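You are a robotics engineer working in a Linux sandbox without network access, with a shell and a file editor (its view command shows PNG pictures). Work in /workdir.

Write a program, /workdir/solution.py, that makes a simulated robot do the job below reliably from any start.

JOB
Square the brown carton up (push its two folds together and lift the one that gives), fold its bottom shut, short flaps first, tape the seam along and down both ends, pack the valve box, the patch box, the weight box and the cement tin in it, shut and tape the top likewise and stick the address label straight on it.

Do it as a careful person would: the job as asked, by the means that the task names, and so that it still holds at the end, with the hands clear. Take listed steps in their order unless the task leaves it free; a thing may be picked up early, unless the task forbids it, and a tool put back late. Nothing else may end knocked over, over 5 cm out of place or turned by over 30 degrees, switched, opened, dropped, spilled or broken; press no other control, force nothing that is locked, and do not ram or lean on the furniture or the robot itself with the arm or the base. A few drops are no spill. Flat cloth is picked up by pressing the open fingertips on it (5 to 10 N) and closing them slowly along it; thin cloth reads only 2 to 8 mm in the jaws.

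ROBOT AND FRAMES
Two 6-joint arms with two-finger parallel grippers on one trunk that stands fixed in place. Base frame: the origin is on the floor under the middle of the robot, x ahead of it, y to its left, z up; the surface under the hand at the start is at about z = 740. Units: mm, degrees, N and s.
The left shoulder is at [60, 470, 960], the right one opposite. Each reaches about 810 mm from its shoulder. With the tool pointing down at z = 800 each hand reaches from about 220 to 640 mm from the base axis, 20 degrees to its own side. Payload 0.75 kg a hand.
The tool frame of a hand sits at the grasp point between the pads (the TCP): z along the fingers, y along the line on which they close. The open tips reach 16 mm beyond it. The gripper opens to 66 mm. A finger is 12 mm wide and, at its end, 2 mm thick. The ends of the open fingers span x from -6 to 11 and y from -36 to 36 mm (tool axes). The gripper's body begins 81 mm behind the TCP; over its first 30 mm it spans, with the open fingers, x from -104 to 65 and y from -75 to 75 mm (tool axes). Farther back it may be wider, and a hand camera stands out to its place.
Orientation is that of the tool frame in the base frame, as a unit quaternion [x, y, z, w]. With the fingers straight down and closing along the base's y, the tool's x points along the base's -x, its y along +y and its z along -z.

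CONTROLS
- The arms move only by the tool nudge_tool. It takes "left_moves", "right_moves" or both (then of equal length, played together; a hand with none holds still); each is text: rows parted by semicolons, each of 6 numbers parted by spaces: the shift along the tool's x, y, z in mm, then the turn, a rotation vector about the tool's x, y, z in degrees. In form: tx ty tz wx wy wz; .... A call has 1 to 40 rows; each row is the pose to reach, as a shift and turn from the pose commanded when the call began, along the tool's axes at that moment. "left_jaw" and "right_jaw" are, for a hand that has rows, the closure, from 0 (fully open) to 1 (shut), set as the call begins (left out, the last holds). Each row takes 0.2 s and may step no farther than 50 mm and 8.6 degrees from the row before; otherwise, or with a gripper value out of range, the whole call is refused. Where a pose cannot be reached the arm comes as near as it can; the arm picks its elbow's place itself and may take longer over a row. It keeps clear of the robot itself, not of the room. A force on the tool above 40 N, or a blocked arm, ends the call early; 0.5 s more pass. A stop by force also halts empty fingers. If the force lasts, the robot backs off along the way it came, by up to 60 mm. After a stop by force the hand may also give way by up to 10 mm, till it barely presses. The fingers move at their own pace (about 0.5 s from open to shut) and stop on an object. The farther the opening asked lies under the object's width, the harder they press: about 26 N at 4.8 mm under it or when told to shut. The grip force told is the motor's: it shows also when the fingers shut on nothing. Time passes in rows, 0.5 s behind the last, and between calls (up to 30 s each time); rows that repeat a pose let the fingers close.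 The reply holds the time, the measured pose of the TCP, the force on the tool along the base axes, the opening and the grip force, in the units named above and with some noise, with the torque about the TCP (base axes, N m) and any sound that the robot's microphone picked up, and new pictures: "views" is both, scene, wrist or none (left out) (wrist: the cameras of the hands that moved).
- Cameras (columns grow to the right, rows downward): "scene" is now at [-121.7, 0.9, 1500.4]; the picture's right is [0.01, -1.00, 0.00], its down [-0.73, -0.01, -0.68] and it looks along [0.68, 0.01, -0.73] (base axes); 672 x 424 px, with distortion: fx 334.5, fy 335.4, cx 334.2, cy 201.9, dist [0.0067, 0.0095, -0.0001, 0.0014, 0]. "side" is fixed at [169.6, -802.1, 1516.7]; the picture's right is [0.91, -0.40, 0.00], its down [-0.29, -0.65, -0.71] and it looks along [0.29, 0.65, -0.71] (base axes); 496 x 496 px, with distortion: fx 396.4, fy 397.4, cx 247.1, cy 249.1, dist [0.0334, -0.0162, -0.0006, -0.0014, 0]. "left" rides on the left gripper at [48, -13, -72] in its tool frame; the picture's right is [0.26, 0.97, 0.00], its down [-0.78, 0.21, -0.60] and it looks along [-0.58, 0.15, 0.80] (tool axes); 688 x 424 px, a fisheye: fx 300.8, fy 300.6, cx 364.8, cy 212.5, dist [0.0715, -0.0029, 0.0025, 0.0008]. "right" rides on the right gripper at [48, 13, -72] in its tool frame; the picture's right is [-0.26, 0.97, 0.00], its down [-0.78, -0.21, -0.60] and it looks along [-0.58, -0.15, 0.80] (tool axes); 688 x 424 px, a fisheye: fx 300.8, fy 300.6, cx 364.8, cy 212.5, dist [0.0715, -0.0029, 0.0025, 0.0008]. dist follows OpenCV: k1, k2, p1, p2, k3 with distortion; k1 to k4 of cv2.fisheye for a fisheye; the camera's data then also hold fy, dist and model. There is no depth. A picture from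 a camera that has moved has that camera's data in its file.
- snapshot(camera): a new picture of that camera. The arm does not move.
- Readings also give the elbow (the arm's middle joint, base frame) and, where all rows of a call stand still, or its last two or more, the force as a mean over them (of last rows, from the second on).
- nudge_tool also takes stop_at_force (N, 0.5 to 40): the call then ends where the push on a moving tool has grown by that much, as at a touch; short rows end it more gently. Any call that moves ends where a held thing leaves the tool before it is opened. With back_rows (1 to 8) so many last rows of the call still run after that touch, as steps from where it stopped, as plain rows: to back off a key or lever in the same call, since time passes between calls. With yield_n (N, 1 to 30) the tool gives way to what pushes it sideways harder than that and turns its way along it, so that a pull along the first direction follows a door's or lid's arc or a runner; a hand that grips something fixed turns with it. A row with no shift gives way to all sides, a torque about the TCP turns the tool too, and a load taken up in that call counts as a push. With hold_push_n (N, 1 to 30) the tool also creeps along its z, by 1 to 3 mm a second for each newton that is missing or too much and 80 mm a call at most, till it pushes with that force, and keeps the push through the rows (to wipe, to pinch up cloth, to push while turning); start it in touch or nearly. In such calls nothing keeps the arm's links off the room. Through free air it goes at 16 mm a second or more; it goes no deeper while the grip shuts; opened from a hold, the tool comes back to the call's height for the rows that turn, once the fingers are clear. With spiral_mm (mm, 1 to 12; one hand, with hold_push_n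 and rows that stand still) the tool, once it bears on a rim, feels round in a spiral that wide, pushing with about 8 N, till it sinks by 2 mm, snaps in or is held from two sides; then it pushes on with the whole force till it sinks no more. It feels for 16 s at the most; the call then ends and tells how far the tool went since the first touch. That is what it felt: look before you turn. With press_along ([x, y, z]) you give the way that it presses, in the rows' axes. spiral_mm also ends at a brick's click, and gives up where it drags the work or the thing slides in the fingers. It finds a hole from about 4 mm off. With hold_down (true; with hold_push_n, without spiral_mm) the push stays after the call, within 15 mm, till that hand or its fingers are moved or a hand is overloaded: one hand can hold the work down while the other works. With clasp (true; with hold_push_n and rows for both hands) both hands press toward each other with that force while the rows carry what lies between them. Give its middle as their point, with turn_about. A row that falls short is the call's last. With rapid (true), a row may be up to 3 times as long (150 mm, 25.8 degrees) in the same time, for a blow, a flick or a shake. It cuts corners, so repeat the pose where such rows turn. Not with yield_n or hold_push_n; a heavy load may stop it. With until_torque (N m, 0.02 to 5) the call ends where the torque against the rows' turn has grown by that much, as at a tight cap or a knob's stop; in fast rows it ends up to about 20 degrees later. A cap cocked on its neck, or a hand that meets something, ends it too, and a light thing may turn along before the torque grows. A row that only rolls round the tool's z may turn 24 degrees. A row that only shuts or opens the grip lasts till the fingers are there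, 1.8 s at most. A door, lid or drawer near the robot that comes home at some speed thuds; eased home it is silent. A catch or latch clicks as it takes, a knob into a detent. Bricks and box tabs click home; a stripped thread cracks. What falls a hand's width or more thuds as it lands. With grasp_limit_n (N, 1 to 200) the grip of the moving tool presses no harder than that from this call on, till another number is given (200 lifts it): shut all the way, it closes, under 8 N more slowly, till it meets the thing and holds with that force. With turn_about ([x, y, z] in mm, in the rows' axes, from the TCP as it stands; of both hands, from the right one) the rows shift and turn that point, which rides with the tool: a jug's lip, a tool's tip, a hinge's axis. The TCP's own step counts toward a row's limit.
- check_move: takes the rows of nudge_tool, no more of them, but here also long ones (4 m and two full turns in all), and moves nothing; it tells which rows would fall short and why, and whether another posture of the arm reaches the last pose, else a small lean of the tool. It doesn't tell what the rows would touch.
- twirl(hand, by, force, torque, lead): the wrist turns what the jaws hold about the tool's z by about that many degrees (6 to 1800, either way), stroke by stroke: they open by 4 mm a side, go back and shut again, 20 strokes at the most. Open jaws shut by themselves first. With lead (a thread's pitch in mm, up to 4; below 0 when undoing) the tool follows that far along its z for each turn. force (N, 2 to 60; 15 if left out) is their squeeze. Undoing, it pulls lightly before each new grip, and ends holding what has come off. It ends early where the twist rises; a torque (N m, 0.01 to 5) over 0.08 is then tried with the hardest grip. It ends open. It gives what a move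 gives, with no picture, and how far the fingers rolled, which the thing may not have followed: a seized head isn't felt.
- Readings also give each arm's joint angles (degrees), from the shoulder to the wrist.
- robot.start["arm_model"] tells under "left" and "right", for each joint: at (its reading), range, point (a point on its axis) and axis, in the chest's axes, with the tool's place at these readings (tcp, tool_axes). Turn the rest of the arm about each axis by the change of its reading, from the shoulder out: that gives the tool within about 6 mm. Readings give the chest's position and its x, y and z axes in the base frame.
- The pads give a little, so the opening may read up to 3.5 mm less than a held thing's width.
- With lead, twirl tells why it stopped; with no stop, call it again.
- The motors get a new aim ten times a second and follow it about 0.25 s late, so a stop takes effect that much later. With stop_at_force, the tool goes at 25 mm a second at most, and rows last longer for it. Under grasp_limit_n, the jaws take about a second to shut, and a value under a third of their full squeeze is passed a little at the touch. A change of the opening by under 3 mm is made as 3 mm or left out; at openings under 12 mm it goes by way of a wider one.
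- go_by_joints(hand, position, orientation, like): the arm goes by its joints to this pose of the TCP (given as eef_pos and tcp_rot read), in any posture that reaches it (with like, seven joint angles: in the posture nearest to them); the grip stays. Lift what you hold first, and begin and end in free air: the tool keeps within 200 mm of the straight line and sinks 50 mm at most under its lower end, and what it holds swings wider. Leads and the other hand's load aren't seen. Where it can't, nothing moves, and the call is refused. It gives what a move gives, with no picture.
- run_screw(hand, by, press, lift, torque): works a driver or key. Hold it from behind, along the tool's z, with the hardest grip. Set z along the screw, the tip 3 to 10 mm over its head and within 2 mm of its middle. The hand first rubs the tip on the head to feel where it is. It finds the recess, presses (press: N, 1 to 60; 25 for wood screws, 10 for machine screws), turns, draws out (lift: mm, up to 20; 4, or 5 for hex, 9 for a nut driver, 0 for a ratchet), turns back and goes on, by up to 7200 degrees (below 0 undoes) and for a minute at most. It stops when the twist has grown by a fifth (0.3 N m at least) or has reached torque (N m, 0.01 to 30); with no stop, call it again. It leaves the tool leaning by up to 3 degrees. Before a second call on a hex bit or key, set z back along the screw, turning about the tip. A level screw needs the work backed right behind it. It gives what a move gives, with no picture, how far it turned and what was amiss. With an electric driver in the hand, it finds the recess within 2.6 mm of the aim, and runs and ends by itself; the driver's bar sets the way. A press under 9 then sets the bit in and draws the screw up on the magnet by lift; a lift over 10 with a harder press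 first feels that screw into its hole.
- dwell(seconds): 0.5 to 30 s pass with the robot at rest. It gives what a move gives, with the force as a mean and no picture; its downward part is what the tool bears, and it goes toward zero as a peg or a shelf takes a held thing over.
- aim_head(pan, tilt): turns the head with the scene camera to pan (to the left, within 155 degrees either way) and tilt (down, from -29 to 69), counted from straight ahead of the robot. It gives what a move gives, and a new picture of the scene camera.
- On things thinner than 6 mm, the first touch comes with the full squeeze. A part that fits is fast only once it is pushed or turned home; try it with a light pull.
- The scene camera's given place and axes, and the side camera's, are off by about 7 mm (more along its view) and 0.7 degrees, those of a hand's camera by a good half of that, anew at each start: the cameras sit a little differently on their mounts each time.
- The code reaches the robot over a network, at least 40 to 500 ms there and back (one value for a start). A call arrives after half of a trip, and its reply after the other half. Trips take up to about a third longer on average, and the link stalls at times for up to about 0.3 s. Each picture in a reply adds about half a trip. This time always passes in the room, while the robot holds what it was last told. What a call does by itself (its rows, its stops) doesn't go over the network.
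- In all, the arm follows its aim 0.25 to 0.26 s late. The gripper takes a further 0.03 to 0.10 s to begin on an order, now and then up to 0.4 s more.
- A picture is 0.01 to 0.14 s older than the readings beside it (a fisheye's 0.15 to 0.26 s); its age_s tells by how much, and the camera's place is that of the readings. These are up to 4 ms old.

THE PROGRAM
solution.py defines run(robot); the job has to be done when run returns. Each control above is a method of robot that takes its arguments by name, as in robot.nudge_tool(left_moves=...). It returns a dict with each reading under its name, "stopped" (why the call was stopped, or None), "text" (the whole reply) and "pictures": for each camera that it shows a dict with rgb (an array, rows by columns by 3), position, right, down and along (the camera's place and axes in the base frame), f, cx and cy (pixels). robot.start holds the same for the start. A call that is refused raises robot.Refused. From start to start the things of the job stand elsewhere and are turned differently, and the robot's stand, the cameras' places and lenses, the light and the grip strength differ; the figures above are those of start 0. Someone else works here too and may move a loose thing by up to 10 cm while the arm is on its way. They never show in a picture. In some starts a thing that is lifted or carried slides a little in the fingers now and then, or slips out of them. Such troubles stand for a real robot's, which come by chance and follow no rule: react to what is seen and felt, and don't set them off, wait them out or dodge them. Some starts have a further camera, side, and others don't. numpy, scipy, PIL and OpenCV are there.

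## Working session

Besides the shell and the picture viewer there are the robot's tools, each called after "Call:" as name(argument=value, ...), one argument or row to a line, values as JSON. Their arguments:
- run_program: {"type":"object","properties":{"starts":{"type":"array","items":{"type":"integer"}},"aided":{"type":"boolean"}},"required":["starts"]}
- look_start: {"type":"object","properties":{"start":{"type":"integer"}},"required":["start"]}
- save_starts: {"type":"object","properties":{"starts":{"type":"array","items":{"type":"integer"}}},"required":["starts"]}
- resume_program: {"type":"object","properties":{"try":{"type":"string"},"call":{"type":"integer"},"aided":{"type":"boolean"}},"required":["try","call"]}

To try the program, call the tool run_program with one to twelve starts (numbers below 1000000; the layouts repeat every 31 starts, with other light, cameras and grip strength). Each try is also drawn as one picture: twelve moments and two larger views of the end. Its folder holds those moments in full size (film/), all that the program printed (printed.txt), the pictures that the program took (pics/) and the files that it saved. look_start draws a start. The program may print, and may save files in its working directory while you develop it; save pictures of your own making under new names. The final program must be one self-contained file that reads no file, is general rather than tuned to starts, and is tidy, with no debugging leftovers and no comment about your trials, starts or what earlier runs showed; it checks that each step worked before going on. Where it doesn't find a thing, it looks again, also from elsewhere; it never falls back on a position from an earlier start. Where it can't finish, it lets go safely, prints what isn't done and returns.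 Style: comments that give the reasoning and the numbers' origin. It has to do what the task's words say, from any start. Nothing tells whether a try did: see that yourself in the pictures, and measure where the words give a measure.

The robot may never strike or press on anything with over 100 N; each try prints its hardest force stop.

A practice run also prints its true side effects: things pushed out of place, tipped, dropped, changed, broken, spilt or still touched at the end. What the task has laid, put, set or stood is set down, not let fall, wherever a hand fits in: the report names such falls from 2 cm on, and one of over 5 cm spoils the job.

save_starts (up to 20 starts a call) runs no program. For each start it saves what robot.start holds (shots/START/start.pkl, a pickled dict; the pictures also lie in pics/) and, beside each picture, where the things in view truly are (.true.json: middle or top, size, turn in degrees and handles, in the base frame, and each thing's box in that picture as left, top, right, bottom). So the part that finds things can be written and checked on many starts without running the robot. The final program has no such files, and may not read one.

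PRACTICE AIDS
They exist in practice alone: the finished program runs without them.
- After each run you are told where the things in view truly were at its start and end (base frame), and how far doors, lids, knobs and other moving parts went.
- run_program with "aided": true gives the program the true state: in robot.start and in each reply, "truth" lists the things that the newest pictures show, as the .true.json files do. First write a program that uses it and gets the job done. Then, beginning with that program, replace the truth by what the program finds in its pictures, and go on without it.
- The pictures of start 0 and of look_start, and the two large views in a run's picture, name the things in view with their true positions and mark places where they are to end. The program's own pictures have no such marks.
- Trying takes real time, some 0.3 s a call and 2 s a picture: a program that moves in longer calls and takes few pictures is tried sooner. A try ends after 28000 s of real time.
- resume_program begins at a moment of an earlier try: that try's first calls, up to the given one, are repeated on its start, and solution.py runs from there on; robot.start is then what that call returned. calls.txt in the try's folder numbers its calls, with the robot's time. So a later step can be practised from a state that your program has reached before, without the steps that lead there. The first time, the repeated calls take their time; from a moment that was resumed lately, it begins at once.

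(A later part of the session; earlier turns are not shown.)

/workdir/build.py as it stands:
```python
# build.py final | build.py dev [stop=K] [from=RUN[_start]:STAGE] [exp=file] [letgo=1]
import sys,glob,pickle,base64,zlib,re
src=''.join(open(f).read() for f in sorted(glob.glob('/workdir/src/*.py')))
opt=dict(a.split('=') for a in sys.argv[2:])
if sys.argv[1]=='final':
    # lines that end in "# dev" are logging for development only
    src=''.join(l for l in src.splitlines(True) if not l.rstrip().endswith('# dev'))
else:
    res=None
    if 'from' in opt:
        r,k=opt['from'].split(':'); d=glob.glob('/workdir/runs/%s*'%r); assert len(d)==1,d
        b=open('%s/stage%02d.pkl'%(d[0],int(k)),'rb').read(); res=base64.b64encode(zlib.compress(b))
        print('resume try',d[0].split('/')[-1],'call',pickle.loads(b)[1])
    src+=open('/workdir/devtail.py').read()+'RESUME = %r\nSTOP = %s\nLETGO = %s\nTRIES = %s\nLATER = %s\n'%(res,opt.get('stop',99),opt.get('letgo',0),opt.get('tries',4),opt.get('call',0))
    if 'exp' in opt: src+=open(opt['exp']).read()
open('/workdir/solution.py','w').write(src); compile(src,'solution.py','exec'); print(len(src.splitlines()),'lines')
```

View /workdir/v/a.png

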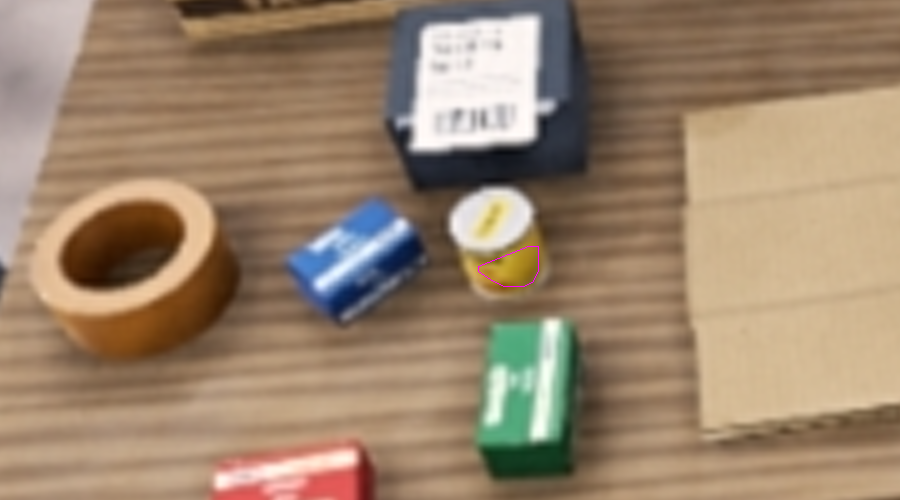

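```bash
cd /workdir; grep -n "least" src/b_view.py | head -3; python3 build.py dev tries=4 letgo=1
```

```text
106:def blobs(view, name, with_print=0, least=0):
107:    """Outlines (pixels) of the patches that have more than least pixels of a colour. White that touches one and
121:    found = [np.argwhere(groups == k)[:, ::-1] for k in np.flatnonzero((sizes > 25) & (colour > least))]
2784 lines
```

Call:
run_program(
  starts=[74,75,76,77,78,79],
  aided=true,
)

```text
start 74: the program ran to its end; ended at 1646 s after 669 calls; force stops 0; side effects: none; picture: runs/127_start74/film.png
truly, at the start (base frame, mm): brown carton middle [440.0, -115.0, 742.0], turned -90.0 degrees; valve box middle [302.0, 89.0, 761.0], turned -119.0 degrees; brown carton inside top [395.0, -115.0, 828.0], turned -90.0 degrees; patch box middle [333.0, 238.0, 756.0], turned -150.0 degrees; weight box middle [464.0, 136.0, 757.0], turned 27.0 degrees; cement tin middle [464.0, 49.0, 766.0], turned -126.0 degrees; address label middle [555.0, 130.0, 815.0], turned -90.0 degrees; brown carton left bottom flap middle [350.0, -80.0, 749.0], turned to 0.0 degrees (shut 90.0, open 0.0); brown carton front bottom flap middle [346.0, -115.0, 742.0], turned to 0.0 degrees (shut 90.0, open 0.0); brown carton left wall middle [440.0, -80.0, 749.0], turned to 2.0 degrees (shut 90.0, open 0.0); brown carton back bottom flap middle [346.0, -285.0, 752.0], turned to 0.0 degrees (shut 90.0, open 0.0); brown carton back wall middle [440.0, -285.0, 752.0], turned to 178.0 degrees (shut 90.0, open 0.0); brown carton left top flap middle [530.0, -80.0, 749.0], turned to 0.0 degrees (shut 90.0, open 0.0); brown carton right bottom flap middle [350.0, -320.0, 745.0], turned to -0.0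 degrees (shut 90.0, open 0.0); brown carton front top flap middle [534.0, -115.0, 742.0], turned to 0.0 degrees (shut 90.0, open 0.0); brown carton right wall middle [440.0, -320.0, 745.0], turned to 2.0 degrees (shut 90.0, open 0.0)
truly, at the end (base frame, mm): brown carton middle [471.0, -125.0, 792.0], turned -52.0 degrees; valve box middle [468.0, -203.0, 768.0], turned -56.0 degrees; brown carton inside top [403.0, -179.0, 748.0], turned -52.0 degrees; patch box middle [345.0, -178.0, 763.0], turned 128.0 degrees; weight box middle [407.0, -121.0, 764.0], turned -50.0 degrees; cement tin middle [405.0, -247.0, 773.0], turned -93.0 degrees; address label middle [439.0, -155.0, 845.0], turned -142.0 degrees; brown carton right top flap middle [452.0, -242.0, 839.0], turned to 90.0 degrees (shut 90.0, open 0.0); brown carton back top flap middle [370.0, -207.0, 843.0], turned to 90.1 degrees (shut 90.0, open 0.0); brown carton front top flap middle [437.0, -152.0, 843.0], turned to 90.3 degrees (shut 90.0, open 0.0); brown carton right wall middle [478.0, -276.0, 792.0], turned to 89.1 degrees (shut 90.0, open 0.0); brown carton left top flap middle [356.0, -117.0, 839.0], turned to 90.0 degrees (shut 90.0, open 0.0)
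truly, parts that move: brown carton left bottom flap turns from 90 (shut) to 0 (open) degrees: 0 at the start, 0 to 114.4 on the way, 89.7 at the end; brown carton front bottom flap turns from 90 (shut) to 0 (open) degrees: 0 at the start, -1.5 to 90.3 on the way, 90 at the end; brown carton left wall turns from 90 (shut) to 0 (open) degrees: 2 at the start, 2 to 135 on the way, 89.1 at the end; brown carton back bottom flap turns from 90 (shut) to 0 (open) degrees: 0 at the start, -1.5 to 90.3 on the way, 90 at the end; brown carton back wall turns from 90 (shut) to 0 (open) degrees: 178 at the start, 45 to 178 on the way, 90.9 at the end; brown carton left top flap turns from 90 (shut) to 0 (open) degrees: 0 at the start, 0 to 117.3 on the way, 90 at the end; brown carton right bottom flap turns from 90 (shut) to 0 (open) degrees: -0 at the start, -0 to 121.3 on the way, 89.7 at the end; brown carton front top flap turns from 90 (shut) to 0 (open) degrees: 0 at the start, -1.4 to 90.3 on the way, 90.3 at the end
reached step 21

start 75: the program ran to its end; ended at 1386 s after 668 calls; force stops 0; side effects: none; picture: runs/127_start75/film.png
truly, at the start (base frame, mm): brown carton middle [464.0, -141.0, 742.0], turned -74.0 degrees; valve box middle [385.0, 56.0, 761.0], turned 6.0 degrees; brown carton inside top [421.0, -152.0, 828.0], turned -74.0 degrees; patch box middle [348.0, 145.0, 756.0], turned -147.0 degrees; weight box middle [456.0, 178.0, 757.0], turned -136.0 degrees; cement tin middle [481.0, 59.0, 766.0], turned -95.0 degrees; address label middle [607.0, 96.0, 815.0], turned -101.0 degrees; brown carton front bottom flap middle [374.0, -166.0, 742.0], turned to 0.0 degrees (shut 90.0, open 0.0); brown carton left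 bottom flap middle [368.0, -131.0, 749.0], turned to 0.0 degrees (shut 90.0, open 0.0); brown carton left wall middle [455.0, -107.0, 749.0], turned to 2.0 degrees (shut 90.0, open 0.0); brown carton back bottom flap middle [419.0, -329.0, 752.0], turned to 0.0 degrees (shut 90.0, open 0.0); brown carton back wall middle [510.0, -304.0, 752.0], turned to 178.0 degrees (shut 90.0, open 0.0); brown carton right bottom flap middle [432.0, -362.0, 745.0], turned to -0.0 degrees (shut 90.0, open 0.0); brown carton right wall middle [519.0, -338.0, 745.0], turned to 2.0 degrees (shut 90.0, open 0.0); brown carton left top flap middle [542.0, -83.0, 749.0], turned to 0.0 degrees (shut 90.0, open 0.0); brown carton front top flap middle [555.0, -115.0, 742.0], turned to 0.0 degrees (shut 90.0, open 0.0)
truly, at the end (base frame, mm): brown carton middle [491.0, -115.0, 792.0], turned -52.0 degrees; valve box middle [490.0, -187.0, 768.0], turned -54.0 degrees; brown carton inside top [423.0, -169.0, 748.0], turned -52.0 degrees; patch box middle [372.0, -168.0, 763.0], turned 130.0 degrees; weight box middle [432.0, -121.0, 764.0], turned 129.0 degrees; cement tin middle [423.0, -233.0, 773.0], turned -97.0 degrees; address label middle [460.0, -145.0, 845.0], turned -142.0 degrees; brown carton right top flap middle [472.0, -232.0, 839.0], turned to 90.0 degrees (shut 90.0, open 0.0); brown carton back top flap middle [390.0, -199.0, 843.0], turned to 90.2 degrees (shut 90.0, open 0.0); brown carton front top flap middle [457.0, -142.0, 843.0], turned to 90.3 degrees (shut 90.0, open 0.0); brown carton right wall middle [499.0, -266.0, 792.0], turned to 89.0 degrees (shut 90.0, open 0.0); brown carton left top flap middle [375.0, -108.0, 839.0], turned to 90.0 degrees (shut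 90.0, open 0.0)
truly, parts that move: brown carton front bottom flap turns from 90 (shut) to 0 (open) degrees: 0 at the start, 0 to 90.3 on the way, 90 at the end; brown carton left bottom flap turns from 90 (shut) to 0 (open) degrees: 0 at the start, 0 to 116 on the way, 89.7 at the end; brown carton left wall turns from 90 (shut) to 0 (open) degrees: 2 at the start, 2 to 135 on the way, 89 at the end; brown carton back bottom flap turns from 90 (shut) to 0 (open) degrees: 0 at the start, -0.9 to 90.3 on the way, 90 at the end; brown carton back wall turns from 90 (shut) to 0 (open) degrees: 178 at the start, 45 to 178 on the way, 91 at the end; brown carton right bottom flap turns from 90 (shut) to 0 (open) degrees: -0 at the start, -0.2 to 120.1 on the way, 89.7 at the end; brown carton right wall turns from 90 (shut) to 0 (open) degrees: 2 at the start, 2 to 135 on the way, 89 at the end; brown carton left top flap turns from 90 (shut) to 0 (open) degrees: 0 at the start, 0 to 120.6 on the way, 90 at the end
reached step 21

start 76: the program ran to its end; ended at 1286 s after 624 calls; force stops 0; side effects: none; picture: runs/127_start76/film.png
truly, at the start (base frame, mm): brown carton middle [471.0, -230.0, 742.0], turned -119.0 degrees; valve box middle [325.0, -37.0, 761.0], turned 101.0 degrees; brown carton inside top [431.0, -209.0, 828.0], turned -119.0 degrees; patch box middle [315.0, 192.0, 756.0], turned -40.0 degrees; weight box middle [439.0, 145.0, 757.0], turned 173.0 degrees; cement tin middle [499.0, 67.0, 766.0], turned -121.0 degrees; address label middle [602.0, 46.0, 815.0], turned -83.0 degrees; brown carton front bottom flap middle [388.0, -185.0, 742.0], turned to 0.0 degrees (shut 90.0, open 0.0); brown carton left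 bottom flap middle [408.0, -156.0, 749.0], turned to 0.0 degrees (shut 90.0, open 0.0); brown carton back bottom flap middle [307.0, -334.0, 752.0], turned to 0.0 degrees (shut 90.0, open 0.0); spare tape roll middle [470.0, 250.0, 764.0], turned -90.0 degrees; brown carton left wall middle [487.0, -199.0, 749.0], turned to 2.0 degrees (shut 90.0, open 0.0); brown carton back wall middle [390.0, -379.0, 752.0], turned to 178.0 degrees (shut 90.0, open 0.0); brown carton right bottom flap middle [294.0, -367.0, 745.0], turned to -0.0 degrees (shut 90.0, open 0.0); brown carton right wall middle [373.0, -410.0, 745.0], turned to 2.0 degrees (shut 90.0, open 0.0); label feeder middle [628.0, 49.0, 777.0], turned -83.0 degrees
truly, at the end (base frame, mm): brown carton middle [466.0, -132.0, 792.0], turned -53.0 degrees; valve box middle [462.0, -205.0, 768.0], turned 123.0 degrees; brown carton inside top [396.0, -184.0, 748.0], turned -53.0 degrees; patch box middle [348.0, -174.0, 763.0], turned -52.0 degrees; cement tin middle [403.0, -251.0, 773.0], turned -139.0 degrees; address label middle [427.0, -161.0, 845.0], turned -144.0 degrees; brown carton right top flap middle [443.0, -249.0, 839.0], turned to 90.0 degrees (shut 90.0, open 0.0); brown carton back top flap middle [363.0, -213.0, 843.0], turned to 90.1 degrees (shut 90.0, open 0.0); brown carton front top flap middle [431.0, -158.0, 843.0], turned to 90.3 degrees (shut 90.0, open 0.0); brown carton right wall middle [470.0, -283.0, 792.0], turned to 88.7 degrees (shut 90.0, open 0.0)
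truly, parts that move: brown carton front bottom flap turns from 90 (shut) to 0 (open) degrees: 0 at the start, -1.5 to 90.3 on the way, 90 at the end; brown carton left bottom flap turns from 90 (shut) to 0 (open) degrees: 0 at the start, 0 to 117.8 on the way, 89.7 at the end; brown carton back bottom flap turns from 90 (shut) to 0 (open) degrees: 0 at the start, -1.5 to 90.3 on the way, 90 at the end; brown carton left wall turns from 90 (shut) to 0 (open) degrees: 2 at the start, 2 to 135 on the way, 88.7 at the end; brown carton back wall turns from 90 (shut) to 0 (open) degrees: 178 at the start, 45 to 178 on the way, 91.3 at the end; brown carton right bottom flap turns from 90 (shut) to 0 (open) degrees: -0 at the start, -0 to 119.4 on the way, 89.7 at the end; brown carton right wall turns from 90 (shut) to 0 (open) degrees: 2 at the start, 2 to 135 on the way, 88.7 at the end; brown carton left top flap turns from 90 (shut) to 0 (open) degrees: 0 at the start, 0 to 119.7 on the way, 90 at the end
reached step 21

start 77: the program ran to its end; ended at 1352 s after 619 calls; force stops 0; side effects: none; picture: runs/127_start77/film.png
truly, at the start (base frame, mm): brown carton middle [440.0, -165.0, 742.0], turned -90.0 degrees; valve box middle [332.0, 98.0, 761.0], turned 149.0 degrees; brown carton inside top [395.0, -165.0, 828.0], turned -90.0 degrees; patch box middle [349.0, 224.0, 756.0], turned -69.0 degrees; weight box middle [436.0, 134.0, 757.0], turned 83.0 degrees; cement tin middle [445.0, 50.0, 766.0], turned -90.0 degrees; address label middle [555.0, 80.0, 815.0], turned -90.0 degrees; brown carton back bottom flap middle [346.0, -335.0, 752.0], turned to 0.0 degrees (shut 90.0, open 0.0); brown carton back wall middle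 [440.0, -335.0, 752.0], turned to 178.0 degrees (shut 90.0, open 0.0); brown carton front bottom flap middle [346.0, -165.0, 742.0], turned to 0.0 degrees (shut 90.0, open 0.0); brown carton left bottom flap middle [350.0, -130.0, 749.0], turned to 0.0 degrees (shut 90.0, open 0.0); brown carton left wall middle [440.0, -130.0, 749.0], turned to 2.0 degrees (shut 90.0, open 0.0); brown carton right bottom flap middle [350.0, -370.0, 745.0], turned to -0.0 degrees (shut 90.0, open 0.0); brown carton right wall middle [440.0, -370.0, 745.0], turned to 2.0 degrees (shut 90.0, open 0.0); brown carton back top flap middle [534.0, -335.0, 752.0], turned to 0.0 degrees (shut 90.0, open 0.0); brown carton front top flap middle [534.0, -165.0, 742.0], turned to 0.0 degrees (shut 90.0, open 0.0)
truly, at the end (base frame, mm): brown carton middle [482.0, -116.0, 792.0], turned -52.0 degrees; valve box middle [479.0, -191.0, 768.0], turned 125.0 degrees; brown carton inside top [413.0, -169.0, 748.0], turned -52.0 degrees; patch box middle [363.0, -167.0, 763.0], turned 129.0 degrees; weight box middle [417.0, -116.0, 764.0], turned 133.0 degrees; cement tin middle [420.0, -239.0, 773.0], turned 177.0 degrees; address label middle [450.0, -148.0, 845.0], turned -142.0 degrees; brown carton right top flap middle [461.0, -233.0, 839.0], turned to 90.0 degrees (shut 90.0, open 0.0); brown carton back top flap middle [381.0, -198.0, 843.0], turned to 90.1 degrees (shut 90.0, open 0.0); brown carton front top flap middle [447.0, -142.0, 843.0], turned to 90.3 degrees (shut 90.0, open 0.0); brown carton right wall middle [488.0, -267.0, 792.0], turned to 88.6 degrees (shut 90.0, open 0.0)
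truly, parts that move: brown carton back bottom flap turns from 90 (shut) to 0 (open) degrees: 0 at the start, -1.3 to 90.3 on the way, 90 at the end; brown carton back wall turns from 90 (shut) to 0 (open) degrees: 178 at the start, 45 to 178 on the way, 91.4 at the end; brown carton front bottom flap turns from 90 (shut) to 0 (open) degrees: 0 at the start, -1.2 to 90.3 on the way, 90 at the end; brown carton left bottom flap turns from 90 (shut) to 0 (open) degrees: 0 at the start, 0 to 117.9 on the way, 89.7 at the end; brown carton left wall turns from 90 (shut) to 0 (open) degrees: 2 at the start, 2 to 135 on the way, 88.6 at the end; brown carton right bottom flap turns from 90 (shut) to 0 (open) degrees: -0 at the start, -0.1 to 117.2 on the way, 89.7 at the end; brown carton right wall turns from 90 (shut) to 0 (open) degrees: 2 at the start, 2 to 135 on the way, 88.6 at the end; brown carton back top flap turns from 90 (shut) to 0 (open) degrees: 0 at the start, 0 to 90.3 on the way, 90.1 at the end
reached step 21

start 78: the program ran to its end; ended at 1293 s after 640 calls; force stops 0; side effects: none; picture: runs/127_start78/film.png
truly, at the start (base frame, mm): valve box middle [415.0, 45.0, 761.0], turned -94.0 degrees; brown carton inside top [445.0, -165.0, 828.0], turned -90.0 degrees; patch box middle [386.0, 183.0, 756.0], turned -46.0 degrees; weight box middle [568.0, 193.0, 757.0], turned -43.0 degrees; cement tin middle [505.0, 10.0, 766.0], turned -160.0 degrees; address label middle [605.0, 80.0, 815.0], turned -90.0 degrees; brown carton back bottom flap middle [396.0, -335.0, 752.0], turned to 0.0 degrees (shut 90.0, open 0.0); brown carton back wall middle [490.0, -335.0, 752.0], turned to 178.0 degrees (shut 90.0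, open 0.0); brown carton right bottom flap middle [400.0, -370.0, 745.0], turned to -0.0 degrees (shut 90.0, open 0.0); brown carton right wall middle [490.0, -370.0, 745.0], turned to 2.0 degrees (shut 90.0, open 0.0); brown carton front bottom flap middle [396.0, -165.0, 742.0], turned to 0.0 degrees (shut 90.0, open 0.0); brown carton left bottom flap middle [400.0, -130.0, 749.0], turned to 0.0 degrees (shut 90.0, open 0.0); brown carton left wall middle [490.0, -130.0, 749.0], turned to 2.0 degrees (shut 90.0, open 0.0); brown carton back top flap middle [584.0, -335.0, 752.0], turned to 0.0 degrees (shut 90.0, open 0.0); spare tape roll middle [520.0, 300.0, 764.0], turned -90.0 degrees; brown carton front top flap middle [584.0, -165.0, 742.0], turned to 0.0 degrees (shut 90.0, open 0.0)
truly, at the end (base frame, mm): brown carton middle [484.0, -117.0, 792.0], turned -51.0 degrees; valve box middle [486.0, -196.0, 768.0], turned -55.0 degrees; brown carton inside top [416.0, -171.0, 748.0], turned -51.0 degrees; patch box middle [363.0, -174.0, 763.0], turned -50.0 degrees; weight box middle [418.0, -114.0, 764.0], turned -49.0 degrees; address label middle [446.0, -150.0, 845.0], turned -141.0 degrees; brown carton right top flap middle [465.0, -233.0, 839.0], turned to 90.0 degrees (shut 90.0, open 0.0); brown carton back top flap middle [382.0, -199.0, 843.0], turned to 90.1 degrees (shut 90.0, open 0.0); brown carton front top flap middle [450.0, -144.0, 843.0], turned to 90.3 degrees (shut 90.0, open 0.0); brown carton right wall middle [492.0, -267.0, 792.0], turned to 89.7 degrees (shut 90.0, open 0.0)
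truly, parts that move: brown carton back bottom flap turns from 90 (shut) to 0 (open) degrees: 0 at the start, -1.5 to 90.3 on the way, 90 at the end; brown carton back wall turns from 90 (shut) to 0 (open) degrees: 178 at the start, 45.9 to 178 on the way, 90.3 at the end; brown carton right bottom flap turns from 90 (shut) to 0 (open) degrees: -0 at the start, -0 to 120.4 on the way, 89.7 at the end; brown carton right wall turns from 90 (shut) to 0 (open) degrees: 2 at the start, 2 to 134.1 on the way, 89.7 at the end; brown carton front bottom flap turns from 90 (shut) to 0 (open) degrees: 0 at the start, 0 to 90.3 on the way, 90 at the end; brown carton left bottom flap turns from 90 (shut) to 0 (open) degrees: 0 at the start, 0 to 107.7 on the way, 89.7 at the end; brown carton left wall turns from 90 (shut) to 0 (open) degrees: 2 at the start, 2 to 134.1 on the way, 89.7 at the end; brown carton back top flap turns from 90 (shut) to 0 (open) degrees: 0 at the start, 0 to 90.3 on the way, 90.1 at the end
reached step 21

start 79: the program ran to its end; ended at 1313 s after 657 calls; force stops 0; side effects: none; picture: runs/127_start79/film.png
truly, at the start (base frame, mm): brown carton middle [390.0, -215.0, 742.0], turned -90.0 degrees; valve box middle [311.0, -38.0, 761.0], turned -73.0 degrees; brown carton inside top [345.0, -215.0, 828.0], turned -90.0 degrees; patch box middle [297.0, 122.0, 756.0], turned 121.0 degrees; weight box middle [468.0, 155.0, 757.0], turned -7.0 degrees; cement tin middle [388.0, -56.0, 766.0], turned -10.0 degrees; address label middle [505.0, 30.0, 815.0], turned -90.0 degrees; label feeder middle [531.0, 30.0, 777.0], turned -90.0 degrees; brown carton back wall middle [390.0, -385.0, 752.0], turned to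 178.0 degrees (shut 90.0, open 0.0); brown carton back top flap middle [484.0, -385.0, 752.0], turned to 0.0 degrees (shut 90.0, open 0.0); spare tape roll middle [420.0, 250.0, 764.0], turned -90.0 degrees; brown carton back bottom flap middle [296.0, -385.0, 752.0], turned to 0.0 degrees (shut 90.0, open 0.0); brown carton front top flap middle [484.0, -215.0, 742.0], turned to 0.0 degrees (shut 90.0, open 0.0); brown carton left wall middle [390.0, -180.0, 749.0], turned to 2.0 degrees (shut 90.0, open 0.0); brown carton left bottom flap middle [300.0, -180.0, 749.0], turned to 0.0 degrees (shut 90.0, open 0.0); brown carton left top flap middle [480.0, -180.0, 749.0], turned to 0.0 degrees (shut 90.0, open 0.0)
truly, at the end (base frame, mm): brown carton middle [468.0, -130.0, 792.0], turned -52.0 degrees; valve box middle [465.0, -205.0, 768.0], turned -54.0 degrees; brown carton inside top [399.0, -183.0, 748.0], turned -52.0 degrees; patch box middle [343.0, -179.0, 763.0], turned -53.0 degrees; cement tin middle [400.0, -249.0, 773.0], turned 10.0 degrees; address label middle [439.0, -158.0, 845.0], turned -142.0 degrees; brown carton right top flap middle [448.0, -248.0, 839.0], turned to 90.0 degrees (shut 90.0, open 0.0); brown carton back top flap middle [367.0, -213.0, 843.0], turned to 90.2 degrees (shut 90.0, open 0.0); brown carton front top flap middle [433.0, -156.0, 843.0], turned to 90.3 degrees (shut 90.0, open 0.0); brown carton right wall middle [475.0, -281.0, 792.0], turned to 88.4 degrees (shut 90.0, open 0.0)
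truly, parts that move: brown carton back wall turns from 90 (shut) to 0 (open) degrees: 178 at the start, 47.1 to 178 on the way, 91.6 at the end; brown carton back top flap turns from 90 (shut) to 0 (open) degrees: 0 at the start, 0 to 90.3 on the way, 90.2 at the end; brown carton back bottom flap turns from 90 (shut) to 0 (open) degrees: 0 at the start, -0.6 to 90.3 on the way, 90 at the end; brown carton front top flap turns from 90 (shut) to 0 (open) degrees: 0 at the start, -1.7 to 90.3 on the way, 90.3 at the end; brown carton left wall turns from 90 (shut) to 0 (open) degrees: 2 at the start, 2 to 132.9 on the way, 88.4 at the end; brown carton left bottom flap turns from 90 (shut) to 0 (open) degrees: 0 at the start, 0 to 108.5 on the way, 89.7 at the end; brown carton left top flap turns from 90 (shut) to 0 (open) degrees: 0 at the start, 0 to 113.6 on the way, 90 at the end; brown carton front bottom flap turns from 90 (shut) to 0 (open) degrees: 0 at the start, 0 to 90.3 on the way, 90 at the end
reached step 21
```

```bash
cd /workdir && python3 build.py final && python3 lint.py; wc -l solution.py; ls
```

```text
2614 lines
2614 solution.py
an1.py
an10.py
an11.py
an2.py
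an3.py
an4.py
an5.py
an6.py
an7.py
an8.py
an9.py
base.py
build.py
calib.py
cam.py
dev.py
devtail.py
dry.py
dry3.py
dryall.sh
e1.py
e10.py
e11.py
e12.py
e13.py
e14.py
e2.py
e3.py
e4.py
e5.py
e6.py
e7.py
e8.py
e9.py
ed.py
exp0.py
exp1.py
exp10.py
exp11.py
exp12.py
exp13.py
exp14.py
exp15.py
exp16.py
exp17.py
exp18.py
exp19.py
exp2.py
exp20.py
exp21.py
exp22.py
exp23.py
exp24.py
exp25.py
exp26.py
exp27.py
exp3.py
exp4.py
exp40.py
exp41.py
exp5.py
exp6.py
exp7.py
exp8.py
exp9.py
feas.py
kin.py
last.sh
lay.py
lg.sh
lint.py
log.txt
lt.py
mk.py
mock.py
mont.py
peek.py
pics
runs
s1.py
s2.py
shots
solution.py
src
src_096
src_114
src_119
start0
t0.py
t1.py
t10.py
t11.py
t12.py
t13.py
t14.py
t15.py
t16.py
t17.py
t18.py
t19.py
t2.py
t20.py
t21.py
t22.py
t23.py
t24.py
t25.py
t26.py
t27.py
t28.py
t29.py
t3.py
t30.py
t31.py
t32.py
t33.py
t34.py
t35.py
t36.py
t37.py
t38.py
t39.py
t4.py
t40.py
t41.py
t42.py
t43.py
t44.py
t45.py
t46.py
t47.py
t48.py
t49.py
t5.py
t50.py
t51.py
t52.py
t53.py
t54.py
t55.py
t6.py
t7.py
t8.py
t9.py
v
x1.py
x2.py
x3.py
x4.py
x5.py
x_b.py
x_l1.py
x_l2.py
x_p.py
xb.py
```

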